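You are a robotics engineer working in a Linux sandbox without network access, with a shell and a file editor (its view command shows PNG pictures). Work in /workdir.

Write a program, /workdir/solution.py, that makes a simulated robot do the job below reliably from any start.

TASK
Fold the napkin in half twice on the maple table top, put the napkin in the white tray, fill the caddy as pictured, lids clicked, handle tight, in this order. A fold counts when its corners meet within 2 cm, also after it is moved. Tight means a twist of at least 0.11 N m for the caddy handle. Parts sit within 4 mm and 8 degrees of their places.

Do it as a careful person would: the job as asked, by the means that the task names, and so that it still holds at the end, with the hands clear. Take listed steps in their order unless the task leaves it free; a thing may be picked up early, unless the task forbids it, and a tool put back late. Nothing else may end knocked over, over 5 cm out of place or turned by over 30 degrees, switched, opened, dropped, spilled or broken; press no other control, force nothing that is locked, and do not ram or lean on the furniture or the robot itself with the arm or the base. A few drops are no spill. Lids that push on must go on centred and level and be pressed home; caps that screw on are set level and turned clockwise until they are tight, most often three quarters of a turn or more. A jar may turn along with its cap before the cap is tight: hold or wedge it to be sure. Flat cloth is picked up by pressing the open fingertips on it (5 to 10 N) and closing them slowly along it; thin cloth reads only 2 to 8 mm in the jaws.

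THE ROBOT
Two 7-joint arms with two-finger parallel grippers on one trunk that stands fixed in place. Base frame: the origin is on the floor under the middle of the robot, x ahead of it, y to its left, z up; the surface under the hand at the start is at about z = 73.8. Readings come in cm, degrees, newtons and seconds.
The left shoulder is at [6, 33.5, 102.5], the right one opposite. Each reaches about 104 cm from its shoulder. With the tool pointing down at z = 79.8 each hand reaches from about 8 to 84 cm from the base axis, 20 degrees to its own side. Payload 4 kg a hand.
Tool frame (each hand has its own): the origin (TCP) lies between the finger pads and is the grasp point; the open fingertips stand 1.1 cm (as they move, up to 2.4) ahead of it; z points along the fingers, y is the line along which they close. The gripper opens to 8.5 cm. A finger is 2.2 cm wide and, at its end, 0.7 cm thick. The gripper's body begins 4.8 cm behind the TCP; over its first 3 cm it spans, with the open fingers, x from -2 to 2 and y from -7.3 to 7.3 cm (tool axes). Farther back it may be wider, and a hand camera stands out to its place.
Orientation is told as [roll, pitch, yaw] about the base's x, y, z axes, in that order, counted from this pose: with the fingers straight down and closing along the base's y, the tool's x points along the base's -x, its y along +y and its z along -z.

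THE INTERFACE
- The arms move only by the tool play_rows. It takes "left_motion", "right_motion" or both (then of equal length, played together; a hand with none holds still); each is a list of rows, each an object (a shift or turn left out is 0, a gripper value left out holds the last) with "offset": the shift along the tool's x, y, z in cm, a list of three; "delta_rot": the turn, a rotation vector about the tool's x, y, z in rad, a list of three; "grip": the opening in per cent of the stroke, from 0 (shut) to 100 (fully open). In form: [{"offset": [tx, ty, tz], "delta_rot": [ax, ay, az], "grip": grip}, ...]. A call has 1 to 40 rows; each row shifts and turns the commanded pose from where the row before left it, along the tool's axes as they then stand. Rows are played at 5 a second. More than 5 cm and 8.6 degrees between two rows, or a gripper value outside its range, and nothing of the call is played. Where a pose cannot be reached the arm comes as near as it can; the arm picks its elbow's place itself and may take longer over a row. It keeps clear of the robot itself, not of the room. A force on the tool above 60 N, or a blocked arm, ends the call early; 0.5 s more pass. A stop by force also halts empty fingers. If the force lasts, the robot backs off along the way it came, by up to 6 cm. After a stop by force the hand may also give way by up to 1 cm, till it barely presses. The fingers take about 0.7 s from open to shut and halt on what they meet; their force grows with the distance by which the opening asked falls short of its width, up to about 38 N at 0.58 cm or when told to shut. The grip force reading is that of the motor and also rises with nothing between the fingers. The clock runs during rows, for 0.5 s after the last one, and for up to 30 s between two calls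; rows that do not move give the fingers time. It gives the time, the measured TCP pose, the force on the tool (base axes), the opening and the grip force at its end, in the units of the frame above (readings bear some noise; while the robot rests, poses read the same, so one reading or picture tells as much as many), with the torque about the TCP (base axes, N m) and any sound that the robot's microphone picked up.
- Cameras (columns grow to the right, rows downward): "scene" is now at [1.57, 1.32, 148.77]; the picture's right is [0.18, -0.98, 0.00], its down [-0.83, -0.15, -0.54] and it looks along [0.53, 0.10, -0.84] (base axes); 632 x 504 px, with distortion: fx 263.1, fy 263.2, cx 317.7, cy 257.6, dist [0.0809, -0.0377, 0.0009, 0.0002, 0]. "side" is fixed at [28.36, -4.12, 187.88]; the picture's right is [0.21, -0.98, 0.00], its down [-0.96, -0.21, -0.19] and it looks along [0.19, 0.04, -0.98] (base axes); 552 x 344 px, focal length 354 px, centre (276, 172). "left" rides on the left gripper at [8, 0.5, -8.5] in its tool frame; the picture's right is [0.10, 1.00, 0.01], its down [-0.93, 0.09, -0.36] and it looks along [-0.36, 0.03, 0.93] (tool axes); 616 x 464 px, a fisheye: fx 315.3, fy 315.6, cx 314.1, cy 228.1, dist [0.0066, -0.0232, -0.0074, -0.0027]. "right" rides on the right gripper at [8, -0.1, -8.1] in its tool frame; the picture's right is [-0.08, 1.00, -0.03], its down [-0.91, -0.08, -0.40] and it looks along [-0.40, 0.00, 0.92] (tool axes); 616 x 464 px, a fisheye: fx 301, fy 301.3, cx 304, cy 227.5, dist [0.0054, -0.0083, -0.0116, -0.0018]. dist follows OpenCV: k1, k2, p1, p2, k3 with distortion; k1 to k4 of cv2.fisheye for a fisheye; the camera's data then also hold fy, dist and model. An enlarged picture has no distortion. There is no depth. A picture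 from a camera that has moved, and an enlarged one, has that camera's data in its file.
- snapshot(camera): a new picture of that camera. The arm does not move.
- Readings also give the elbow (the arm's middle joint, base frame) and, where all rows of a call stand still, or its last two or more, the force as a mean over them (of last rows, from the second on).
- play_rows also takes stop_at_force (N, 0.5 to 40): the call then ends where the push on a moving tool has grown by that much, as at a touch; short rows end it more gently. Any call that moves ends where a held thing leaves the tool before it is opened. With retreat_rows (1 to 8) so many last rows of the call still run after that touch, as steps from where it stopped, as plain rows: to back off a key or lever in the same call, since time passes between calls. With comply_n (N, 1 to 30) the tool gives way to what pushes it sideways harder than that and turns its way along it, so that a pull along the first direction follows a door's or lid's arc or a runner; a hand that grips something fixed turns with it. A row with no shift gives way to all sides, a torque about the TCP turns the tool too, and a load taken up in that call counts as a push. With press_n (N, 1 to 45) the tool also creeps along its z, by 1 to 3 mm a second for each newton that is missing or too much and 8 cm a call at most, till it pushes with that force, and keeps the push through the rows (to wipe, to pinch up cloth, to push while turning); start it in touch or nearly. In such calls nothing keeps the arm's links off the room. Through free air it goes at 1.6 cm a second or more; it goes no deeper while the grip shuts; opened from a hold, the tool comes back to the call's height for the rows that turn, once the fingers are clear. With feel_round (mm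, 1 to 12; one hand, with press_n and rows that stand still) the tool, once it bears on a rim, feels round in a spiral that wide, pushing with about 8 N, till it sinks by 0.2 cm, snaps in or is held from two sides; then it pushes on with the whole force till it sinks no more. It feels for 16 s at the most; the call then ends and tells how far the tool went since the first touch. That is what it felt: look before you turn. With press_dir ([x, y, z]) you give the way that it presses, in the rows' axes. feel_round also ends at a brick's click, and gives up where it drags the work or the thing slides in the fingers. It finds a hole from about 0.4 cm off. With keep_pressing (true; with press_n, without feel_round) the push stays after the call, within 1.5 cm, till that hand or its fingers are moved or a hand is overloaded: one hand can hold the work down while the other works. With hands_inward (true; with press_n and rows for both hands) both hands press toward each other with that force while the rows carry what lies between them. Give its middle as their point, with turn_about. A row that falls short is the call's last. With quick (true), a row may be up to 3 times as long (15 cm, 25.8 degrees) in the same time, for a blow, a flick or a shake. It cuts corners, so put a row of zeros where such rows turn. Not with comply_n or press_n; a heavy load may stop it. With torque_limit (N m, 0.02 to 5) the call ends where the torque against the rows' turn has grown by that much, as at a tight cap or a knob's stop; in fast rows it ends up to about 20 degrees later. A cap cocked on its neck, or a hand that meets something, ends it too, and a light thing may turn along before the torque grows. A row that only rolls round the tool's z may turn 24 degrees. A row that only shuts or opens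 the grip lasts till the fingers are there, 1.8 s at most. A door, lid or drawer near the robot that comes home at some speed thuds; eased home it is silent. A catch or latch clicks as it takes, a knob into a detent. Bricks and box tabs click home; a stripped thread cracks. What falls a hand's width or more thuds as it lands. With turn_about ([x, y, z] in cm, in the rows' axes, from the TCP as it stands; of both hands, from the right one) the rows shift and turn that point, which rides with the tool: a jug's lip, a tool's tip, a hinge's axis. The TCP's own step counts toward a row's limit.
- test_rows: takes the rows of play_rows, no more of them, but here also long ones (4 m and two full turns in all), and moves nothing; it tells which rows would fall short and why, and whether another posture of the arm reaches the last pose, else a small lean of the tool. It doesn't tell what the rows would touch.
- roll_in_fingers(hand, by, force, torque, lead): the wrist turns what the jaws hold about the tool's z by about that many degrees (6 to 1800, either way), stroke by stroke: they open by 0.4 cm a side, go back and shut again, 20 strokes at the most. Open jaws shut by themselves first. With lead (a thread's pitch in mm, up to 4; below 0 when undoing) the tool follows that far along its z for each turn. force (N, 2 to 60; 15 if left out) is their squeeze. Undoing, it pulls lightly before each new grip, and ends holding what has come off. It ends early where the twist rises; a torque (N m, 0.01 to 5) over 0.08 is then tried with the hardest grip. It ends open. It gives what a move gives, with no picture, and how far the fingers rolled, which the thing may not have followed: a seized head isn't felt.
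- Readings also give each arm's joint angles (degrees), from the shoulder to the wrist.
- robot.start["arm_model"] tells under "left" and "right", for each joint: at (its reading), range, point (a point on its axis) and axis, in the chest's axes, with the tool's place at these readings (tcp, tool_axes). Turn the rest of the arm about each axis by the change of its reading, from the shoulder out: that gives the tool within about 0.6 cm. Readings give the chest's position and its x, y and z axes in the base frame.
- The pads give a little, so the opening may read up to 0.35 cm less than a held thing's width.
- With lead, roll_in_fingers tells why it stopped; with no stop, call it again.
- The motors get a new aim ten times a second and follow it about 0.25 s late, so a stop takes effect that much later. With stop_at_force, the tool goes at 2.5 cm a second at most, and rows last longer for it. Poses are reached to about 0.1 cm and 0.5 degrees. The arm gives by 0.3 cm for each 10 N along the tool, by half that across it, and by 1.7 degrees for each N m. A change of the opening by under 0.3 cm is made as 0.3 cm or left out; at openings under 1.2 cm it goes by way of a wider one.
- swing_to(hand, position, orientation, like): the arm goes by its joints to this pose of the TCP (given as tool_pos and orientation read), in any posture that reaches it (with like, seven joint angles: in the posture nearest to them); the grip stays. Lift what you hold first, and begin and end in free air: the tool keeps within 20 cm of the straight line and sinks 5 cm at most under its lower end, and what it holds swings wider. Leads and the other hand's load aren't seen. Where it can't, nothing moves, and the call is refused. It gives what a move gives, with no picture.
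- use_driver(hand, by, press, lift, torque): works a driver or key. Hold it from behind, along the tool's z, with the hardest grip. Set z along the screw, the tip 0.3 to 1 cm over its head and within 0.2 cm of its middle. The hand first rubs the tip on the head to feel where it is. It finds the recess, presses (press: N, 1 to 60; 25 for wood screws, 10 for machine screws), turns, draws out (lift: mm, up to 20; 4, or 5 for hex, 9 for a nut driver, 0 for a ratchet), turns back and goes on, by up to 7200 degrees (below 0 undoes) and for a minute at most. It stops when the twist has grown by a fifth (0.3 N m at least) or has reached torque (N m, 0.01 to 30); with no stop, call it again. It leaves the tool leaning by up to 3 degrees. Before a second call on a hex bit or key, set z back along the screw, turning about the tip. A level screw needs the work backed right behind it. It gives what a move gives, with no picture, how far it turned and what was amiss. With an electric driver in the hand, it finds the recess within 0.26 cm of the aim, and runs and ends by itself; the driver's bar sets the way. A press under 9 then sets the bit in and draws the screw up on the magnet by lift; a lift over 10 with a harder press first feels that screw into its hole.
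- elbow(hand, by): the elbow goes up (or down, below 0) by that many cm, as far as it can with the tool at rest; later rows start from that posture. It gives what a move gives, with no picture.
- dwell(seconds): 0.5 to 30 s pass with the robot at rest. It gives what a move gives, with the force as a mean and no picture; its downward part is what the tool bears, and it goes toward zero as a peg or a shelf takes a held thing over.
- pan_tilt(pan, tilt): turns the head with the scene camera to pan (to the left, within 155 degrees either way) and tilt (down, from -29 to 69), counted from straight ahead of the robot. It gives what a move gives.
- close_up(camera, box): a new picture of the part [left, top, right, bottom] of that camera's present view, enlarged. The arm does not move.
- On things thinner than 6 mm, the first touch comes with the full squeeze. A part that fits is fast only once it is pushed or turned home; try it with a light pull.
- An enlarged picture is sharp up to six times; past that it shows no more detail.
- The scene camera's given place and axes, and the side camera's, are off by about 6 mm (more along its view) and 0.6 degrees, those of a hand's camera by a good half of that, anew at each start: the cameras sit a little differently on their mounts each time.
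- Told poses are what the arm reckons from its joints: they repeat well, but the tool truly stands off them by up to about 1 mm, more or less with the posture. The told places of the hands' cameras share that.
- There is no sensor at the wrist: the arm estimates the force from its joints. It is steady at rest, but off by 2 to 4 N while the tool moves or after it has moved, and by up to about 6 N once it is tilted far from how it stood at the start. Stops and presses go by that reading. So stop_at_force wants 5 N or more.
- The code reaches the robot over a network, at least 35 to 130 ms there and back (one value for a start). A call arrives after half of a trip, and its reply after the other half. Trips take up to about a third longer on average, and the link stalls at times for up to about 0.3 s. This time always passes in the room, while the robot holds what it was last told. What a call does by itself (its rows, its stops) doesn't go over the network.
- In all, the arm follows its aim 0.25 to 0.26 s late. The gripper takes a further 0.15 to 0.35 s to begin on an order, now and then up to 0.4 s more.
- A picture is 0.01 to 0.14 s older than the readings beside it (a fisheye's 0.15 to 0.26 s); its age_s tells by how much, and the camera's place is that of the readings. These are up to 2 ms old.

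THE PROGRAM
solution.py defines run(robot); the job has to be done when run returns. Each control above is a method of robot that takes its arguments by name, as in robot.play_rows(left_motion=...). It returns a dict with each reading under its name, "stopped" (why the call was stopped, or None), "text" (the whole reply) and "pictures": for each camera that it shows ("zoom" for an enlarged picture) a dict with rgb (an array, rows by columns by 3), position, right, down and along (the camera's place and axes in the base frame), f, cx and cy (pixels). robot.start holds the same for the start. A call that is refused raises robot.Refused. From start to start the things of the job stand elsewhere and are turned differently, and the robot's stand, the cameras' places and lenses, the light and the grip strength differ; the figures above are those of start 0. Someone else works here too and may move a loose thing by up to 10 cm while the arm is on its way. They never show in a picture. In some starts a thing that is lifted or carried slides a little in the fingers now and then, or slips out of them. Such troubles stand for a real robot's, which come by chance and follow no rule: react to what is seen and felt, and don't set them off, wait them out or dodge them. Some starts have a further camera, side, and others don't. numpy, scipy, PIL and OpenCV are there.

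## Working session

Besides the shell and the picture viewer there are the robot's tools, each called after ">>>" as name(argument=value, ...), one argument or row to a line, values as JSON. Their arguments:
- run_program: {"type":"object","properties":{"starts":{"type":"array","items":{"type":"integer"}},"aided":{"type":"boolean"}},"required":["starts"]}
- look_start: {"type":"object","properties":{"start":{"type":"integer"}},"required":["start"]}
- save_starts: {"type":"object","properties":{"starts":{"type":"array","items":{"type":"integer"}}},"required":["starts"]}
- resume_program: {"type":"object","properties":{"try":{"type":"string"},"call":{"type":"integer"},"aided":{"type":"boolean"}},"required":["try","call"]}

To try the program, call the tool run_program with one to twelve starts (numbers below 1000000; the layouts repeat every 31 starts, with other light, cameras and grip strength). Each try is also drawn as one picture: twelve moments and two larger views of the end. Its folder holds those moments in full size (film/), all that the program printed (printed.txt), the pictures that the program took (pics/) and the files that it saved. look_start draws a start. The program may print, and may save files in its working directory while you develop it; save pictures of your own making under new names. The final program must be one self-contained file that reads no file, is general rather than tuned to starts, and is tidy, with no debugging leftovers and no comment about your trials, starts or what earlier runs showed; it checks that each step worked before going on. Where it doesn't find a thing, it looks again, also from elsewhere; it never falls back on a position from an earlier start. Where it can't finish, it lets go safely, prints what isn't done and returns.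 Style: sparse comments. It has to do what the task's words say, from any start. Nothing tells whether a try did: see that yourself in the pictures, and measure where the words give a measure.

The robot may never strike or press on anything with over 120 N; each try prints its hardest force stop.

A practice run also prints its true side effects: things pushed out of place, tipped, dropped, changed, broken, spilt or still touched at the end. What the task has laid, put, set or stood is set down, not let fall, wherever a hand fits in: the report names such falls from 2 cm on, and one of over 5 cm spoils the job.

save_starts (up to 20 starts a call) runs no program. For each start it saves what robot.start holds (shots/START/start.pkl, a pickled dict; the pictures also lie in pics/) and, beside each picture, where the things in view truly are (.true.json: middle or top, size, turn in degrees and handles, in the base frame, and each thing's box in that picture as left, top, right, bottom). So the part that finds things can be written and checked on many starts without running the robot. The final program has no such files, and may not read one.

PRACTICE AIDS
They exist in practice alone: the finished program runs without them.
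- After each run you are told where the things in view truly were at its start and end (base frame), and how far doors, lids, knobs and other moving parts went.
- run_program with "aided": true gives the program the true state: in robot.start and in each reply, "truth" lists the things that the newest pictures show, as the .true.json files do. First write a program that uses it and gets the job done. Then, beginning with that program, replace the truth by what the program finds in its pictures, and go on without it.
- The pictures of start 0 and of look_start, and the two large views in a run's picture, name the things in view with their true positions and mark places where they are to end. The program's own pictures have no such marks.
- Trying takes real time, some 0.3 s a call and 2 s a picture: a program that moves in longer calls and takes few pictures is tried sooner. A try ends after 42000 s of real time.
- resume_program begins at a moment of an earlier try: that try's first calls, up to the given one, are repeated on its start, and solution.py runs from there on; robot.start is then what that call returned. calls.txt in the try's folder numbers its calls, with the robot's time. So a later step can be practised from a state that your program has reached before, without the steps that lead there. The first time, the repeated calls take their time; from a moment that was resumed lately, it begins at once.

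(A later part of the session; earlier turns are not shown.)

```bash
cd /workdir && cat src/i_napkin.py
```

```text
FREE_LENGTH, WHOLE_HEM = 26.4, 30.6
BACK_ARCH = [(18, 8.5), (13, 10.7), (10, 10.7), (7, 9.3), (3.5, 6.5), (0.3, 2.8), (0.3, 0.6), (-0.8, 0.6)]
SCOOP_GAP, STRIP_WIDTH, TRAIL_TURN = 6., 15.7, 85.
RUB = [(0, 0, 1.2), (0.4, 0, 1.8), (-0.4, -0.1, 2.3), (0.4, -0.2, 2.7), (-0.3, -0.1, 2.9), (0, 0.1, 2.9)]
ARCH = [(0.02, 3.8), (0.08, 6.8), (0.17, 9.3), (0.29, 11.2), (0.42, 12.2), (0.55, 12), (0.68, 10.4), (0.81, 7.8), (0.92, 4.8),
        (0.98, 2.6), (1, 1.4)]

Pinch = collections.namedtuple('Pinch', 'xy closing gap force anchored')
Hold = collections.namedtuple('Hold', 'worth pinch inward side', defaults=[0])
Takeup = collections.namedtuple('Takeup', 'cost pinches stances')
Track = collections.namedtuple('Track', 'cost poses lag')
Station = collections.namedtuple('Station', 'xy height yaw span pitch tilt slant')


class Missed(Trouble):
    """A pinch came up empty."""


class Slipped(Trouble):
    """A hand lost the cloth."""


def hand_room(first, second, gaps=(0, 0)):
    """The room between the two hands for each pairing of their poses."""
    a, b = (np.array([pos + hand_balls(gap)[:, :3] @ R.T for *_, pos, R in poses]) for poses, gap in zip((first, second), gaps))
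    radii = hand_balls(0)[:, 3]
    return (np.linalg.norm(a[:, None, :, None] - b[None, :, None], axis=-1) - radii - radii[:, None]).min((2, 3))


def crowding(arms, options, gaps, apart=15):
    """A cost for each pairing of the two arms' stances, for hands or forearms that come too near each other."""
    a, b = (np.array([np.linspace(arm.shoulder, pos - WRIST * R[:, 2], 16) for _, pos, R in stances])
            for arm, stances in zip(arms, options))
    forearms = np.linalg.norm(a[:, None, :, None] - b[None, :, None], axis=-1).min((2, 3))
    return 30 * np.maximum(0, 3 - hand_room(*options, gaps)) + 12 * np.maximum(0, apart - forearms)


def holds_cloth(arm):
    return 0.08 <= arm.gap < 2.5


def closing_rows(arm, pinch):
    """Rows that close the fingers slowly; an anchored pinch leaves the finger on its closing side in place."""
    count = max(1, int(arm.gap / 0.5))
    step = arm.axes.T @ at(way(pinch.closing), 0) * pinch.anchored * arm.gap / 2 / count
    gaps = np.linspace(min(arm.gap, STROKE), 0, count + 1)[1:]
    rows = [{'grip': 100 * gap / STROKE, 'offset': (step * bool(i) + [0.01 * (-1) ** i, 0, 0]).tolist()}
            for i, gap in enumerate([*gaps, 0.])]
    return [{}, *rows, {'grip': 0}]


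def extend(tracks, goals, speed):
    """Add equally many poses to each arm's track, up to its goal."""
    count = max(len(arm.path(*goal, tracks[arm][-1], speed)) for arm, goal in goals.items())
    for arm, goal in goals.items():
        tracks[arm] += arm.path(*goal, tracks[arm][-1], rows=count)


class Draper:
    """Pinches the cloth with one hand or both, carries it and lays it down.

    A station gives the point between the hands, the way they face, their distance, their forward lean,
    how much higher the left one is and what share they keep of the lean with which they pinched.
    """

    def __init__(self, site):
        self.site, self.bot = site, site.bot
        self.held, self.grips, self.leans, self.steady, self.blocked_at = {}, {}, {}, [], []
        self.station = self.stuck = None

    def pinch_stances(self, arm, pinch, spins, goal):
        site = self.site
        yaws, leans = tilted([pinch.closing + 90, pinch.closing - 90], range(-50, 51, 5))
        points = at(pinch.xy, site.table.z) + np.outer(1.1 * np.abs(tool(yaws, leans)[:, 2, 0]), UP)
        stances, stroke = [], at(way(pinch.closing), 0) * pinch.anchored * pinch.gap / 2
        for cost, pos, R in site.stances(arm, points, tip_reach(pinch.gap), yaws, leans, pinch.gap, ['napkin']):
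            roll = np.abs(arm.roll_of(pos, R) + spins - wrap(arm.bearing(goal) - arm.bearing(pos, R))).max()
            overreach = max(0, arm.stretch(pos + stroke, R) - STRETCH + 1)
            stances.append(Stance(cost + 3 * max(0, roll - 135) + 30 * overreach, pos, R))
        return stances

    def plan(self, pinches, goal, spin=0.):
        """The best stances for these hands' pinches. Two hands are to end side by side at the goal, one turned by spin."""
        arms, turns = self.bot.arms, np.array([-45, TRAIL_TURN])
        if all(arm in pinches or arm in self.held for arm in arms):
            left, right = (pinches[arm].xy if arm in pinches else arm.tip[:2] for arm in arms)
            spin, turns = wrap(self.site.table.yaw + 90 - heading(left - right)), np.zeros(1)
        options = [self.pinch_stances(arm, pinches[arm], spin - arm.side * turns, goal) if arm in pinches
                   else [Stance(0, arm.pos, arm.axes)] for arm in arms]
        costs = np.add.outer(*([stance.cost for stance in stances] for stances in options))
        costs += crowding(arms, options, [pinches.get(arm, arm).gap for arm in arms])
        best = np.unravel_index(costs.argmin(), costs.shape)
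        is_first = len(pinches) + len(self.held) == 1
        excess = max(norm(goal - arm.shoulder[:2]) for arm in pinches) - 55 if is_first else abs(spin) - 95
        return Takeup(costs.min() + 2 * max(0, excess), pinches,
                      {arm: stances[i] for arm, stances, i in zip(arms, options, best) if arm in pinches})

    def pleat(self, plan):
        """Press the fingertips on the cloth and close them slowly."""
        site = self.site
        for arm, (_, pos, R) in plan.stances.items():
            aside = 3 * arm.side * site.table.leftward * (len(plan.stances) - 1)
            site.travel(arm, arm.within_reach(pos + at(aside, 9), R), R, plan.pinches[arm].gap)
            arm.raise_elbow()
        for height in (6, 0.5):
            self.bot.move_both({arm: (pos + height * UP, R) for arm, (_, pos, R) in plan.stances.items()}, speed=1.5)
        force = max(pinch.force for pinch in plan.pinches.values())
        for _ in range(5):
            if not self.bot.play({arm: closing_rows(arm, pinch) for arm, pinch in plan.pinches.items()}, press_n=force):
                break

    def pinch(self, plan, facing=None):
        self.pleat(plan)
        self.hold(plan, facing)

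    def hold(self, plan, facing=None):
        log('pinched', round(plan.cost), [(arm.name, self.site.table.local(p.xy).round(1).tolist(), arm.gap) for arm, p in plan.pinches.items()])  # DEV
        if not all(holds_cloth(arm) for arm in plan.stances):
            self.let_go(plan.stances)
            raise Missed('the fingers did not catch the napkin')
        self.steady = list(self.held)
        self.take_station([*self.held, *plan.stances], facing)
        is_hem = np.hypot(self.station.span, self.station.tilt) < NAPKIN + 2
        self.held = {arm: turn(UP, 45 * arm.side * is_hem) @ self.grips[arm] for arm in self.steady}
        self.station, self.leans = self.station._replace(slant=1.), {}
        for arm in plan.stances:
            yaw, lean = yaw_and_lean(arm.axes)
            self.leans[arm] = lean * (len(plan.stances) == 1)
            axes = tool(yaw, lean - self.leans[arm])
            self.held[arm] = turn(UP, -self.station.yaw) @ axes
            self.grips[arm] = turn(UP, -(self.station.yaw + 45 * arm.side if facing is None else facing)) @ axes

    def take_station(self, arms, facing):
        tips = np.array([arm.tip for arm in self.bot.arms if arm in arms]) - self.site.table.z * UP
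        middle, across = tips.mean(0), tips[0] - tips[-1]
        yaw = heading(across) - 90 if len(tips) == 2 else facing
        self.station = Station(middle[:2], middle[2], yaw, norm(across[:2]), 0., across[2], 0.)

    def check_hold(self):
        empty = [arm for arm in self.held if not holds_cloth(arm)]
        if empty:
            log('slipped', [arm.name for arm in empty])  # DEV
            self.let_go(empty)
            raise Slipped('the napkin slipped out of the fingers')

    def pose(self, arm, station):
        """A hand's pose at a station. Hands that are close together lean apart.

        A hand that has to lean forward while it drags stays back by the cloth that wraps round its fingertips.
        """
        site, outward = self.site, arm.side * way(station.yaw + 90)
        xy, posts = station.xy + station.span / 2 * outward, site.posts(['napkin'])
        below = posts[np.linalg.norm(posts[:, :2] - xy, axis=1) < posts[:, 2] + 1.8, 3]
        height = max([station.height + arm.side * station.tilt / 2, *below + 1.2])
        yaw = site.table.yaw if arm in self.steady else station.yaw
        pitches, banks = (np.ravel(v) for v in np.meshgrid(range(-60, 62, 2), range(-40, 41, 5)))
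        swings = Rotation.from_euler('xyz', np.c_[banks, -pitches, np.full(len(banks), yaw)], degrees=True).as_matrix()
        yaws, leans = yaw_and_lean(swings @ self.held[arm])
        leans = leans + station.slant * self.leans.get(arm, 0)
        wrapped = np.maximum(0, pitches) * -station.pitch / 500 * (len(self.held) == 2)
        tips = at(xy, site.level(height)) - np.outer(wrapped, at(way(yaw), 0))
        stances = site.stances(arm, tips, tip_reach(0), yaws, leans, 0, ['napkin'])
        costs = [stance.cost for stance in stances] + 1.5 * np.abs(pitches - station.pitch) + 2.5 * np.abs(banks)
        if len(self.held) == 2:
            costs += 5 * np.maximum(0, np.interp(station.span, [16, 24, 30], [25, 5, -40]) + leans @ outward)
        return stances[costs.argmin()][1:]

    def carry(self, *changes, speed=2.5):
        """Pass through stations, each given by what differs from the one before."""
        poses = {arm: [(arm.pos, arm.axes)] for arm in self.held}
        for change in changes:
            start, end = self.station, self.station._replace(**change)
            end = end._replace(yaw=start.yaw + wrap(end.yaw - start.yaw))
            legs = int(abs(end.yaw - start.yaw) / 15) + 1
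            for share in np.arange(1, legs + 1) / legs:
                self.station = Station(*(a + share * (b - a) for a, b in zip(start, end)))
                extend(poses, {arm: self.pose(arm, self.station) for arm in self.held}, speed)
        if len(poses) == 2:
            self.keep_apart(poses)
        self.follow(poses)

    def keep_apart(self, tracks):
        """If the hands would meet on their way, the one that has held the cloth longer lets go."""
        room = np.diag(hand_room(*tracks.values()))
        if room.min() < min(-1.1, room[0] - 0.5):
            log('hands would meet', room.round(1))  # DEV
            self.let_go(list(tracks)[:1])
            raise Slipped('the hands hold the napkin too close together')

    def follow(self, tracks):
        """Cloth that settles in the fingers can stop a move; it then goes on from where it is."""
        for _ in range(4):
            stopped = self.bot.play({arm: arm.rows(track[1:]) for arm, track in tracks.items()})
            self.check_hold()
            if not stopped or 'blocked' in stopped:
                break
            done = np.argmin(sum(np.array([norm(pos - arm.pos) for pos, _ in track]) for arm, track in tracks.items()))
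            rest, tracks = tracks, {arm: [(arm.pos, arm.axes)] for arm in tracks}
            extend(tracks, {arm: track[done] for arm, track in rest.items()}, 2)
            tracks = {arm: track + rest[arm][done + 1:] for arm, track in tracks.items()}
        log('carried', [(arm.name, round(norm(arm.pos - t[-1][0]), 1), round(angle_between(arm.axes, t[-1][1]))) for arm, t in tracks.items()]) if any(norm(arm.pos - t[-1][0]) > 1.5 for arm, t in tracks.items()) else 0  # DEV
        amiss = {arm: max(norm(arm.pos - track[-1][0]), angle_between(arm.axes, track[-1][1]) / 9) for arm, track in tracks.items()}
        if max(amiss.values()) > 5:
            self.take_station(self.held, self.station.yaw)
            self.stuck = max(tracks, key=lambda arm: angle_between(arm.axes, tracks[arm][-1][1]) + 3 * amiss[arm])
            raise Trouble('the arms cannot carry the napkin that way')

    def stretch(self, most):
        """Draw the left hand away until the resting right hand feels the cloth pull."""
        left, right = self.bot.arms
        apart, rest = unit(left.tip - right.tip), right.force
        for _ in range(10):
            pull, left_over = (right.force - rest) @ apart, most - norm(left.tip - right.tip)
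            if pull > 0.6 or left_over < 0.2:
                break
            if left_over > 3:
                left.shift(apart * left_over, speed=0.3, stop_at_force=5)
            else:
                left.shift(apart * 0.3)
        log('stretched %.1f -> %.1f pull %.1f' % (self.station.span, norm(left.tip - right.tip), pull), _)  # DEV
        if pull > 2:
            left.shift(apart * (1 - pull) / 12)
        self.station = self.station._replace(xy=(left.tip + right.tip)[:2] / 2, span=norm((left.tip - right.tip)[:2]))

    def shake(self):
        """Swing the hanging cloth from side to side, which throws open its turned edges."""
        swings = 8 * np.sin(np.arange(1, 17) * np.pi / 2)
        path = np.outer([*swings, 0, 0, 0], at(self.site.table.leftward, 0))
        self.bot.play({arm: arm.rows([(arm.pos + step, arm.axes) for step in path]) for arm in self.held}, quick=True)
        self.check_hold()

    def hang(self, side, length, depth=-5):
        """Lift the cloth and let it hang down before the table's front edge.

        A single hand turns the face that it has pinched toward the robot, so that this face comes to lie uppermost again.
        """
        table, start = self.site.table, self.station
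        yaw = table.yaw - TRAIL_TURN * sum(arm.side for arm in self.held)
        low = max(start.height, 4 + abs(start.tilt) / 2)
        swung = bool(self.steady) * 0.6 * wrap(table.yaw - start.yaw)
        self.carry(dict(height=low, span=max(0, start.span - 0.3)), speed=1)
        apart = np.hypot(start.span, start.tilt)
        span = min(NAPKIN, max(self.station.span, min(24, apart - 1), apart - 4))
        near = table.spot(10, side)
        self.carry(dict(height=max(low, length / 2), yaw=start.yaw + swung, xy=0.6 * start.xy + 0.4 * near, tilt=0.7 * start.tilt,
                        pitch=0, slant=0.5 * start.slant),
                   dict(height=length, yaw=yaw, xy=near, tilt=0, span=span, slant=0),
                   dict(height=length + 1, xy=table.spot(depth, side)))

    def drag_in(self, side, depth, height=4.5):
        """Draw the hanging cloth over the table's edge, which keeps its end from folding under."""
        table = self.site.table
        self.carry(dict(xy=table.spot(-5, side), height=height + 0.5))
        self.carry(dict(xy=table.spot(0, side), height=height, pitch=-10),
                   dict(xy=table.spot(6, side), height=height + 1, pitch=-25),
                   dict(xy=table.spot(depth, side), height=height, pitch=-30), speed=1.5)

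    def drop_hem(self):
        """Loosen the grip, then open the outer fingers only, so that the hem falls over the table's edge."""
        bot, inward, gaps = self.bot, at(self.site.table.inward, 0), np.linspace(2, 4, 3)
        self.held = {}
< truncated lines 264-764 >
...        if self.is_free(np.array([pinch.xy for pinch in pinches])).all():
                options += [(sum(slants), plan) for plan in (self.plan(*pinches), self.plan(*pinches[::-1]))]
        self.slant, plan = min(options, key=lambda option: 2 * option[0] + option[1].cost, default=(0, None))
        if plan and plan.cost < 140:
            with contextlib.suppress(Missed):
                self.draper.pinch(plan)
        return bool(self.draper.held)

    def draw_in(self, side, depth, height):
        """Pull the napkin along the lane until all of it, or a corner for the free hand, is on the table."""
        table, held = self.site.table, self.draper.held
        for _ in range(7):
            self.glance()
            tail = table.local(self.site.cloth.spots)[:, 0].min()
            if tail > 0.8 or len(held) == 1 and self.holds(next(iter(held)).other)[0].worth > 80:
                break
            depth += (2 if len(held) == 2 else 3.5) - tail
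            depth, height = min(depth, 31), height + max(0, depth - 31) / 0.7
            self.draper.carry(dict(xy=table.spot(depth, side), height=height), speed=1.5)

    def trail(self, first, last):
        """Let the napkin hang from one hand and draw it over the table's edge along the lane."""
        table, lane = self.site.table, self.lane()
        channel = table.spot(0, lane + first)[0] - STAND_FRONT
        self.draper.hang(lane + first, 44, -np.clip(channel - 2, 4, 8))
        self.draper.carry(dict(height=34), dict(xy=table.spot(4, lane + first), height=24),
                          dict(xy=table.spot(14, lane + (first + last) / 2), height=14),
                          dict(xy=table.spot(30, lane + last), height=9, pitch=-10))
        self.draw_in(lane + last, 30, 9)

    def drape(self, widest, depth):
        """Let the napkin hang taut between both hands and lay it out along the lane, unless it is bunched up."""
        draper, lane = self.draper, self.lane()
        draper.hang(lane - 14 + np.clip(draper.station.span, 20, 28) / 2, 33, 8)
        draper.stretch(widest)
        if draper.station.span < 21:
            draper.let_go([min(draper.held, key=self.merits.get)])
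            return
        if draper.station.span < WHOLE_HEM:
            draper.carry(dict(xy=self.site.table.spot(3, lane), height=41, span=draper.station.span - 0.3))
            draper.shake()
        excess = max(0, draper.station.span - NAPKIN)
        depth, height = depth - 0.3 * excess, 4.5 + 0.8 * excess
        draper.carry(dict(xy=self.site.table.spot(-5, lane)))
        draper.drag_in(lane, depth, height)
        self.draw_in(lane, depth, height)

    def shift_aside(self):
        """Lay the napkin out lengthwise, off the parts that it hides or crowds."""
        site, table, lane = self.site, self.site.table, self.lane()
        avoid = np.vstack([self.hidden] + [site.parts[name].xy for name in self.strays(self.claims)] * 100)

        def covers(sides):
            start, end = table.spot(4, lane + sides[0]), table.spot(33, lane + sides[1])
            return np.sum(np.abs((avoid - start) @ perp(unit(end - start))) < 9)

        if self.take_corner():
            self.trail(*min(itertools.product((0, -9, 9), (11, 0, -10)), key=covers))
            self.draper.lay_down()

    def open_hem(self):
        """The near corners of the draped napkin; none if an edge is turned over, which shortens the hem."""
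        cloth = self.site.cloth
        pair = cloth.near_corners() if len(self.draper.held) == 2 and cloth.area > 0.6 * NAPKIN ** 2 else ()
        return pair if pair and norm(pair[0].xy - pair[1].xy) > WHOLE_HEM else ()

    def free_one_hand(self):
        """Keep the better hold, or the one that leaves the other hand a good one."""
        draper = self.draper
        weaker = min(draper.held, key=lambda arm: self.holds(arm.other)[0].worth + self.merits[arm])
        if draper.station.span > NAPKIN:
            draper.carry(dict(span=NAPKIN + 2, height=draper.station.height - 0.4 * (draper.station.span - NAPKIN)))
        draper.let_go([weaker])

    def hand_over(self):
        """Pass the napkin from hand to hand while it lies doubled; once it lies singly, that would only twist it."""
        draper = self.draper
        for _ in range(6):
            if len(draper.held) == 2:
                self.free_one_hand()
            if not self.take_corner():
                break
            self.folds = 0
            if len(draper.held) == 2:
                with contextlib.suppress(Slipped):
                    self.drape(41, 25)
            if len(draper.held) == 1:
                self.trail(*next(iter(draper.held)).side * np.array([-4, 7]))
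            if not draper.held or self.site.cloth.area > 0.56 * NAPKIN ** 2 and 0 < draper.station.span < 34:
                break
            self.merits = {arm: merit - 20 for arm, merit in self.merits.items()}

    def free_length(self):
        """How much cloth lies between the hands and the near hem; None unless both hold it squarely by their corners.

        A side hem that runs over the caddy cannot be judged.
        """
        site, station = self.site, self.draper.station
        lengths = np.array([(station.xy - corner.xy) @ site.table.inward for corner, arm in zip(self.open_hem(), site.bot.arms)
                            if site.room_at(np.linspace(corner.xy, arm.tip[:2], 20), ['napkin', 'tray']).min() > 0] or [FREE_LENGTH])
        log('lengths', lengths, 'span %.1f' % station.span, 'side', np.array([(c.xy - station.xy) @ site.table.leftward for c in self.open_hem()]))  # DEV
        is_square = station.span > WHOLE_HEM - 0.05 * self.slant and np.abs(lengths - FREE_LENGTH).max() < 0.8
        return lengths.mean() if is_square else None

    def place_for(self, kind, draper, surcharge=lambda place: 0):
        """Where along the table's edge a hand best takes overhanging corners; only the left one can tow to the tray."""
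        table, lane, bot = self.site.table, self.lane(), self.site.bot
        choices = itertools.product(bot.arms, range(6, 29, 2)) if kind is Turner else itertools.product([bot.left], range(-16, 29, 2))
        places = [kind(draper, arm, table.spot(-kind.OVERHANG, lane + arm.side * side), table.yaw + arm.side * kind.SKEW)
                  for arm, side in choices]
        costs = [place.cost() + surcharge(place) + 0.3 * abs(table.local(place.corner)[1] - lane) for place in places]
        log('place', kind.__name__, places[np.argmin(costs)].arm.name, round(table.local(places[np.argmin(costs)].corner)[1]), round(min(costs)))  # DEV
        return places[np.argmin(costs)]

    def packet(self):
        """The folded napkin, if its corners meet. Plies that do not meet make it too large or break its checks.

        The limits begin with a margin of safety, which shrinks each time that the napkin is folded anew.
        """
        site, packet, leeway = self.site, self.site.cloth.packet(self.site.table.yaw), min(self.foldings - 1, 4)
        excess = np.array([packet.length - NAPKIN / max(1, self.folds), packet.depth - NAPKIN / 2])
        if self.folds == 2 and site.in_tray(site.cloth.spots.mean(0), -4.):
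            fits = np.abs(excess).max() < 3 and packet.area > 0.2 * NAPKIN ** 2
        else:
            droop = 1.5 * (site.table.local(packet.hem)[:, 0].max() < -1)
            fits = (np.all(excess > (-1.2, -1.2 - droop)) and excess.max() < 0.4 + 0.6 * self.folds + 0.1 * leeway
                    and excess.sum() < 1.2 + 0.8 * self.folds and packet.area > 0.92 * packet.length * packet.depth)
        is_neat = packet.flatness > 0.76 - 0.05 * (self.folds + leeway) and self.corner_spread < 2.2 + 0.1 * leeway
        return packet if self.folds and fits and is_neat else None

    def fold_once(self, length):
        """Draw half of the napkin in and carry its hem back, so that both hems hang over the table's edge alike."""
        draper, table = self.draper, self.site.table
        self.place = self.place_for(Turner, draper)
        side = table.local(self.place.corner + NAPKIN / 2 * self.place.frame[0])[1]
        draper.hang(side, 33)
        draper.drag_in(side, length - 4.35)
        self.glance()
        corners(self.site, 'half')  # DEV
        depths, sides = table.local(self.site.cloth.spots).T
        sides = np.clip(sides[np.abs(depths - 3) < 2] - side, -17, 17)
        side += np.clip((sides.min(initial=0) + sides.max(initial=0)) / 2, -1, 1)
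        draper.carry(*(dict(xy=table.spot(inward, side), height=height, pitch=-10) for inward, height in BACK_ARCH), speed=1.5)
        corners(self.site, 'down')  # DEV
        draper.drop_hem()
        self.folds, self.foldings, self.corner_spread = 1, self.foldings + 1, 0.
        corners(self.site, 'opened')  # DEV
        self.slide_strip(np.array([table.spot(-5.2, side + end * NAPKIN / 2) for end in (1, -1)]))

    def slide_strip(self, hem):
        """Bring the once folded napkin to where one end overhangs, pressing nearer to the end that has farther to go."""
        table, side = self.site.table, self.place.arm.side
        corner, far = hem[::side]
        yaw = heading(hem[0] - hem[1]) - 90
        spin = wrap(table.yaw + side * Turner.SKEW - yaw)
        amiss = np.array([0, NAPKIN * way(Turner.SKEW)[1]]) - Turner.OVERHANG - table.local(hem[::side])[:, 0]
        offset = (far - corner) * (1 + abs(amiss[1]) / np.abs(amiss).sum()) / 3 + 9 * way(yaw)
        along = (self.place.corner - corner) @ table.leftward
        goal = corner + spun((amiss[0] + 0.15 * np.sign(amiss[0]), along * (abs(along) > 1.5)), table.yaw) + spun(offset, spin)
        self.draper.slide(corner + offset, yaw + 90, [(goal, spin)])

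    def fold_again(self, strip):
        """A deep strip has one short ply, which must overhang too; a shallow one has a hem that hangs out of sight."""
        self.place = self.place or self.place_for(Turner, self.draper)
        table, arm = self.site.table, self.place.arm
        hem = strip.hem + np.interp(strip.depth - NAPKIN / 2, [-3, 0, 0.5, 1.1], [-3, 0, 0, 0.5]) * way(strip.yaw)
        askew = wrap(strip.yaw - table.yaw) - arm.side * Turner.SKEW
        inward, along = table.local(hem[::arm.side][0]) - table.local(self.place.corner)
        if -0.45 < inward < 0.35 and abs(along) < 2.5 and abs(askew) < 3:
            self.place, (corner, target) = None, strip.hem[::arm.side]
            turner = Turner(self.draper, arm, corner, strip.yaw)
            covered = turner.turn_over(target)
            self.folds, self.corners_toward = 2, strip.yaw - 135 * arm.side
            self.look()
            self.corner_spread = pdist([*covered, *turner.outer_corners(covered.mean(0))]).max()
            log('seen spread %.1f' % self.corner_spread)  # DEV
        else:
            self.slide_strip(hem)

    def into_tray(self, square):
        """Slide the napkin's corners over the table's edge, turned so that they lie on the left, and tow it from there."""
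        site, table = self.site, self.site.table
        middle = square.hem.mean(0) + 8.2 * way(square.yaw)
        toward = self.corners_toward + wrap(square.yaw + 45 - self.corners_toward, 90)
        spin = wrap(table.yaw + Tower.SKEW + 135 - toward)
        place = self.place_for(Tower, self.draper)
        here = Tower(self.draper, place.arm, square.hem[0], square.yaw)
        if site.in_tray(middle, -4.):
            self.draper.slide(middle, square.yaw, [(site.tray.xy, wrap(site.tray.yaw - square.yaw, 90))])
        elif site.in_tray(middle, 4.):
            self.folds = 0
        elif abs(spin) < 10 and abs((here.corner - place.corner) @ table.inward) < 0.5 and here.cost() < place.cost() + 25:
            here.tow()
        else:
            halfway = [(table.spot(10, self.lane()), spin / 2)] * int(abs(spin) > 45)
            goal = place.corner + (square.length / 2, 8.2) @ place.frame
            self.draper.slide(middle, square.yaw, [*halfway, (goal, spin)])
            self.corners_toward = toward + spin

    def look(self):
        site = self.site
        if self.folds:
            site.park()
            site.look_at_tray()
            with contextlib.suppress(Trouble):
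                site.look_at_cloth(site.table.spot(12, self.lane()), 32)
                site.look_at_cloth(site.cloth.spots.mean(0), 17)
        else:
            site.survey()
        if site.cloth.area < SMALLEST_HEAP:
            site.explore()
        self.hidden = self.hidden[site.cloth.read(site.cloth.mask, self.hidden) > 0.5]
        snapshot(self.site); p = self.site.cloth.packet(self.site.table.yaw)  # DEV
        log('packet', self.site.table.local(p.hem).round(1).tolist(), np.round(p[2:], 2)) if self.folds else 0  # DEV
        corner_zoom(site) if self.folds == 2 else 0  # DEV

    def glance(self):
        self.site.look_at_cloth(self.site.table.spot(17, self.lane()))
        snapshot(self.site)  # DEV

    def start_over(self):
        if not self.clear_lane():
            self.shift_aside()
        elif not self.folds and self.hems_taken < 3 and self.take_hem():
            self.hems_taken += 1
            self.drape(NAPKIN, 29.8)
            if not self.open_hem():
                self.hems_taken += 1
            elif length := self.free_length():
                self.fold_once(length)
        else:
            self.hems_taken = 0
            self.hand_over()
        self.put_down()

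    def is_hanging(self):
        station = self.draper.station
        return bool(self.draper.held) and (station.height > 20 or self.site.table.local(station.xy)[0] < 15)

    def put_down(self):
        """Lay down what is still held; where it hangs, draw it onto the table first."""
        draper = self.draper
        for attempt in range(3):
            with contextlib.suppress(Trouble):
                if self.is_hanging() and (attempt or draper.stuck or len(draper.held) == 2):
                    draper.unwind(self.lane())
                if self.is_hanging():
                    self.trail(0, 0)
        draper.stuck = None
        if draper.held:
            draper.lay_down()

    def is_done(self):
        return bool(self.folds == 2 and self.packet()) and self.site.in_tray(self.site.cloth.spots, 0.).mean() > 0.97

    def fold_away(self):
        """Take the napkin on step by step, each time from how it is seen to lie."""
        stages = []
        for _ in range(60):
            stages.append(self.folds)
            packet = self.packet() if stages[-10:] != [self.folds] * 10 else None
            try:
                if packet:
                    (self.fold_again if self.folds == 1 else self.into_tray)(packet)
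                else:
                    self.start_over()
            except Trouble as trouble:
                print(f'{trouble}; looking again')
                self.put_down()
            self.look()
            if self.is_done():
                return
            if SPY.over(): break  # DEV
        raise Trouble('the napkin does not lie folded in the tray')
```

```bash
cd /workdir && sed -n 260,520p src/i_napkin.py
```

```text
    def drop_hem(self):
        """Loosen the grip, then open the outer fingers only, so that the hem falls over the table's edge."""
        bot, inward, gaps = self.bot, at(self.site.table.inward, 0), np.linspace(2, 4, 3)
        self.held = {}
        bot.play({arm: [{'grip': 16}] for arm in bot.arms})
        bot.play({arm: arm.rows([(arm.pos - inward * (gap - 1) / 2, arm.axes) for gap in gaps], gaps) for arm in bot.arms})
        bot.move_both({arm: (arm.within_reach(arm.pos + 8 * UP, arm.axes), None) for arm in bot.arms}, speed=2)

    def let_go(self, arms, ahead=0.):
        arms = list(arms)
        self.held = {arm: axes for arm, axes in self.held.items() if arm not in arms}
        self.bot.play({arm: [{'grip': min(100, 35 + 12 * arm.gap)}, {}] for arm in arms})
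        for step, speed in ((at(ahead * way(self.station.yaw if ahead else 0), 2), 1), (8 * UP, 2.5)):
            self.bot.move_both({arm: (arm.within_reach(arm.pos + step, arm.axes), None) for arm in arms}, speed=speed)
        self.site.park(*arms)
        if self.held:
            self.take_station(self.held, self.station.yaw)
        self.steady = []

    def unwind(self, side):
        """Keep the cloth in one hand only, and bring that arm into a fresh posture above the table."""
        site = self.site
        if len(self.held) == 2:
            self.let_go([self.stuck or self.bot.right])
        for arm in self.held:
            point, facing = at(site.table.spot(8, side), site.level(40)), site.table.yaw - TRAIL_TURN * arm.side
            site.unwind(arm, point, tool(arm.bearing(point) + 180))
            self.take_station([arm], facing)
            self.held[arm], self.steady = tool(yaw_and_lean(arm.axes)[0] - facing), []

    def lay_down(self):
        with contextlib.suppress(Trouble):
            self.carry(dict(height=1.5), speed=1.5)
        if self.held:
            self.let_go(self.held, ahead=2.5)

    def slide(self, middle, spread, stops):
        """Press the open fingertips on the folded cloth and slide it through these places and turns."""
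        site, options = self.site, []
        yaws, leans = tilted([spread + 90, spread - 90], range(-30, 31, 5))
        for arm in self.bot.arms:
            legs = [site.stances(arm, at(xy, site.level(0.9)), tip_reach(SCOOP_GAP), yaws + spin,
                                 leans @ turn(UP, -spin)[:2, :2], SCOOP_GAP, ['napkin']) for xy, spin in [(middle, 0), *stops]]
            for stances in zip(*legs):
                rolls = [arm.roll_of(pos, R) for _, pos, R in stances]
                options.append((sum(stance.cost for stance in stances) + 300 * (np.abs(np.diff(rolls)).max() > 180), arm, stances))
        cost, arm, ((_, pos, R), *stances) = min(options, key=lambda option: option[0])
        log('slide', arm.name, round(cost))  # DEV
        site.park(arm.other)
        site.travel(arm, arm.within_reach(pos + 5 * UP, R), R, SCOOP_GAP)
        arm.move(pos, R, speed=1)
        tracks = {arm: [(pos, R)]}
        for stance in stances:
            extend(tracks, {arm: stance[1:]}, 0.8)
        arm.play([{}] * 7 + arm.rows(tracks[arm]) + [{}] * 2, press_n=8)
        arm.move(arm.within_reach(arm.pos + 6 * UP, arm.axes), speed=1.5)


class Overhang:
    """Corners of the folded napkin that hang over the table's edge, where a hand can take them all by their faces.

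    Places on the cloth are told from these corners: along the hem that runs by the table's edge, and across it.
    """

    def __init__(self, draper, arm, corner, facing):
        self.draper, self.site, self.bot = draper, draper.site, draper.bot
        self.arm, self.corner, self.yaw = arm, corner, facing - 90 * arm.side
        self.frame = np.array([way(self.yaw), way(facing)])

    def stance(self):
        """The pose that has the lower finger beneath the corners."""
        arm, table = self.arm, self.site.table
        start = self.corner + self.BITE * self.frame[0]
        spot = start - self.frame[1] * (table.local(start)[0] + 1.8) / (self.frame[1] @ table.inward)
        splay, lean, roll = np.array(list(itertools.product(range(5, 31, 5), range(50, 76, 5), range(-20, 31, 10)))).T
        headings = table.yaw + arm.side * (splay - 90)
        yaws, leans = headings - arm.side * (90 + roll), (way(headings) * lean).T
        points = at(spot, table.z - 3.1) + arm.side * SCOOP_GAP / 2 * tool(yaws, leans)[..., 1]
        stances = self.site.stances(arm, points, tip_reach(SCOOP_GAP), yaws, leans, SCOOP_GAP, ['napkin'], way(headings).T * 58)
        starts = np.array([self.run_up(pos, R) for _, pos, R in stances])
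        room = self.site.clearance(starts, tool(yaws, leans), SCOOP_GAP, ['napkin'])
        crouch = np.array([[CROUCH - arm.stretch(p + 4 * UP, R) for p in (pos, start)] for (_, pos, R), start in zip(stances, starts)])
        costs = [stance.cost for stance in stances] + np.maximum(0, crouch) @ (80, 30)
        costs += 0.3 * (splay + np.abs(roll)) + 80 * np.maximum(0, 0.5 - room) + 20 * np.maximum(0, STAND_FRONT + 7 - starts[:, 0])
        return stances[costs.argmin()]._replace(cost=costs.min())

    @staticmethod
    def run_up(pos, R):
        return pos - at(6 * unit(R[:2, 2]), 0)

    def footprint(self):
        return self.corner + list(itertools.product(np.linspace(0, self.LENGTH, 17), range(0, 17, 2))) @ self.frame

    def cost(self):
        cramp = max(0, 2.5 - self.site.room_at(self.footprint(), ['napkin']).min())
        return self.stance().cost + 25 * cramp + 15 * sum(max(0, 5 - norm(self.corner - xy)) for xy in self.draper.blocked_at)

    def claims(self):
        """The room that the hand and the cloth need here, as balls."""
        (_, pos, R), hand = self.stance(), hand_balls(SCOOP_GAP)
        return np.vstack([np.c_[origin + hand[:, :3] @ R.T, hand[:, 3] + 1] for origin in (pos, self.run_up(pos, R))]
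                         + [(*xy, self.site.table.z, 2.) for xy in self.footprint()])

    def reach_beneath(self, pos, R):
        arm, site, before = self.arm, self.site, self.run_up(pos, R)
        poses = site.route(arm, before + 4.5 * UP, R, SCOOP_GAP)
        arm.play(arm.rows(poses[:len(poses) // 2 + 1], SCOOP_GAP))
        arm.raise_elbow()
        site.travel(arm, before + 4.5 * UP, R, SCOOP_GAP)
        arm.move(before, R, speed=2, settle=2)
        if all(arm.move(pos, R, speed=1, stop_at_force=force) for force in (10, 15, 20)) or norm(arm.pos - pos) > 0.8:
            arm.move(before, R, speed=1)
            arm.move(before + 4.5 * UP, R)
            raise Trouble('the hand met something on its way beneath the corners')

    def take(self):
        """Lift the corners on the lower finger, rubbing along the hem so that they flatten on it, and close."""
        arm, site = self.arm, self.site
        _, pos, R = self.stance()
        try:
            self.reach_beneath(pos, R)
        except Trouble:
            self.draper.blocked_at.append(self.corner)
            raise
        track = {arm: [(pos, R)]}
        for ahead, inward, up in RUB:
            extend(track, {arm: (pos + at(ahead * self.frame[0] + inward * site.table.inward, up), R)}, 0.6)
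        arm.play(arm.rows(track[arm]))
        corners(site, 'beneath')  # DEV
        gaps = np.linspace(SCOOP_GAP, 0, 9)
        poses = [(arm.pos - R @ [0, arm.side * (SCOOP_GAP - gap) / 2, tip_reach(gap) - tip_reach(SCOOP_GAP)], R) for gap in gaps]
        arm.play(arm.rows(poses, [*gaps[1:], 0]) + [{'grip': 0}])
        corners(site, 'taken %.1f,%.1f,%.1f:' % (*site.table.local(arm.tip), arm.tip[2] - site.table.z))  # DEV
        if not self.THICKNESS < arm.gap < 2.5:
            self.release([arm])
            raise Missed('the fingers did not catch all of the overhanging corners')
        arm.shift(1.2 * UP, speed=0.6)

    def release(self, arms):
        """Draw the fingers off the cloth's end, which then falls forward."""
        self.draper.held = {}
        self.bot.play({arm: [{'grip': min(100, 15 + 12 * arm.gap)}] for arm in arms})
        tracks = {arm: arm.path(arm.within_reach(arm.pos - 4 * arm.axes[:, 2], arm.axes), rows=6) for arm in arms}
        self.bot.play({arm: arm.rows(track, np.linspace(2, 4.5, 6)) for arm, track in tracks.items()})
        self.bot.move_both({arm: (arm.within_reach(arm.pos + 6 * UP, arm.axes), None) for arm in arms})


class Turner(Overhang):
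    """Turns the overhanging end of the once folded napkin over onto the other end."""

    LENGTH, THICKNESS, SKEW, OVERHANG, BITE = NAPKIN, 0.175, 9., 2.9, 2.3
    LEAN, DRIFT, CORNER_DROP, CREASE_DROP = 50., (-0.8, 0.95), (-3.2, -0.4), (-2.4, STRIP_WIDTH - 1.6)

    def side_hems(self):
        """Where the side hems pass while the first fold is made."""
        return self.corner + list(itertools.product((0, NAPKIN), range(0, 31, 2))) @ np.array([self.frame[0], self.site.table.inward])

    def cost(self):
        ends = {self.arm: (NAPKIN - 3, 1), self.arm.other: (NAPKIN - 4, STRIP_WIDTH)}
        far = sum(max(0, norm(self.corner + end @ self.frame - arm.shoulder[:2]) - 66) for arm, end in ends.items())
        tight = max(0, 2 - self.site.room_at(self.side_hems(), ['napkin', 'tray', 'caddy']).min())
        pinch, goal = self.crease_hold()
        hold = min(stance.cost for stance in self.draper.pinch_stances(self.arm.other, pinch, np.zeros(1), goal))
        far += max(0, norm(goal - self.arm.other.shoulder[:2]) - 55)
        return super().cost() + hold + 2 * far + 40 * tight

    def claims(self):
        return np.vstack([super().claims()] + [(*xy, self.site.table.z, 2.) for xy in self.side_hems()])

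    def crease_hold(self):
        pinch = Pinch(self.corner + (1.75, STRIP_WIDTH - 0.8) @ self.frame, self.yaw, 4.7, 10, True)
        return pinch, pinch.xy + 26 * self.frame[0]

    def carry(self, goals):
        """Move both hands' fingertips over an arch to their goals, leaning back more and more."""
        site, arms = self.site, self.bot.arms
        tracks = {arm: [(arm.pos, arm.axes)] for arm in arms}
        tweaks = np.array(list(itertools.product(range(-15, 16, 5), repeat=2)))
        for share, height in ARCH:
            options, costs = [], []
            for arm in arms:
                yaw, lean = yaw_and_lean(arm.axes)
                tip = at(arm.tip[:2] + share * (goals[arm] - arm.tip[:2]), site.level(height))
                yaws = np.full(len(tweaks), yaw + min(1, 2 * share) * wrap(self.yaw + 90 - yaw, 180))
                lean = lean + share * (((-40, 15) if arm is self.arm else (-self.LEAN, 0)) @ self.frame - lean)
                leans = yaw_and_lean(tracks[arm][-1][1])[1] + tweaks
                options.append(site.stances(arm, tip, tip_reach(0), yaws, leans, 3 * share, ['napkin'], lean))
                costs.append([stance.cost for stance in options[-1]])
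            costs = np.add.outer(*costs) + crowding(arms, options, (0, 0), 0)
            best = np.unravel_index(costs.argmin(), costs.shape)
            extend(tracks, {arm: stances[i][1:] for arm, stances, i in zip(arms, options, best)}, 1.8)
        log('arc', round(costs.min()), [(self.frame @ yaw_and_lean(t[-1][1])[1]).round().tolist() for t in tracks.values()])  # DEV
        self.draper.follow(tracks)

    def outer_corners(self, near):
        """The two points of the outline that stand out most near the far corner. They lie apart where the plies do."""
        spots = self.site.cloth.spots
        spots = spots[np.linalg.norm(spots - near, axis=1).argsort()[:1000]]
        return spots[(spots @ self.frame.T @ way(np.array([-21, -79]))).argmax(0)]

    def turn_over(self, target):
        """Gives where the corners lay that are now covered."""
        arm, other, target = self.arm, self.arm.other, target + self.DRIFT @ self.frame
        self.take()
        bites = {arm: np.add(self.CORNER_DROP, (0, (arm.tip[:2] - self.corner) @ self.frame[1])), other: self.CREASE_DROP}
        arm.shift(at(1.1 * self.frame[1], 0))
        try:
            pinch, goal = self.crease_hold()
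            self.draper.pleat(self.draper.plan({other: pinch}, goal))
            self.draper.held = dict.fromkeys(self.bot.arms, TOOL_DOWN)
            self.draper.check_hold()
            self.site.look_at_cloth(target + (-6, 6) @ self.frame, 13)
            log('pull'); snapshot(self.site)  # DEV
            lower = self.outer_corners(target)
            if norm(lower.mean(0) - target) < 2:
                target = lower.mean(0)
            with contextlib.suppress(Trouble):
                self.carry({hand: target + bite @ self.frame for hand, bite in bites.items()})
            corners(self.site, 'over')  # DEV
        finally:
            self.release([hand for hand in self.bot.arms if hand.gap < 2.5])
        return lower - lower.mean(0) + target


class Tower(Overhang):
    """Tows the twice folded napkin by its four corners over the rim into the tray.

    It follows like a trailer whose axle lies a little behind its middle.
    """

    LENGTH, THICKNESS, SKEW, OVERHANG, BITE = NAPKIN / 2, 0.255, 25., 3.7, 2.8
    MIDDLE, AXLE = 11.3, 16.

    def bends(self, first, last, way_in):
        """The corners' places and headings along two arcs of these radii and the line that joins them, or None."""
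        facing = self.yaw - 135
        hubs = self.corner - spun((self.AXLE, first), facing), self.site.tray.xy - spun((self.AXLE - self.MIDDLE, last), way_in)
        slant = (last - first) / norm(hubs[1] - hubs[0])
        if abs(slant) > 1:
            return None
        straight = facing - (facing - heading(hubs[1] - hubs[0]) - np.degrees(np.arcsin(slant))) % 360
        yaws = np.linspace(facing, straight, 9), np.linspace(straight, straight - (straight - way_in) % np.copysign(360, last), 9)
        arcs = [hub + spun((self.AXLE, radius), arc).T for hub, radius, arc in zip(hubs, (first, last), yaws)]
        spots = np.vstack(arcs)
        walked = np.r_[0, np.cumsum(np.linalg.norm(np.diff(spots, axis=0), axis=1))]
        steps = np.linspace(0, walked[-1], int(walked[-1] / 2))
        return np.array([np.interp(steps, walked, values) for values in (*spots.T, np.hstack(yaws))]).T

    def outlines(self, poses):
        """Points round the napkin at each pose; the first four lie on its leading edges."""
        offsets = self.MIDDLE * np.array([(-1, 1), (-1, -1), (-0.6, 0.6), (-0.6, -0.6), (-1.5, 0.5), (-1.5, -0.5), (-2, 0), (0, 0)])
        return np.stack([poses[:, :2] + spun(offset, poses[:, 2]).T for offset in offsets], 1)

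    def snags(self, poses):
        """A cost for edges that would tuck under: they may meet nothing but the tray, and that only after the corners."""
        site, outlines = self.site, self.outlines(poses)
        outside = np.cumsum(site.in_tray(poses[:, :2], -0.5)) == 0
        room = min(site.room_at(outlines, ['napkin', 'tray']).min(), site.room_at(outlines[outside, :4], ['napkin']).min(initial=9))
        overhang = -site.table.local(outlines)[..., 0].min()
        return 40 * max(0, 1.5 - room) + 4 * max(0, 4 - room) + 8 * max(0, overhang - 4)
```

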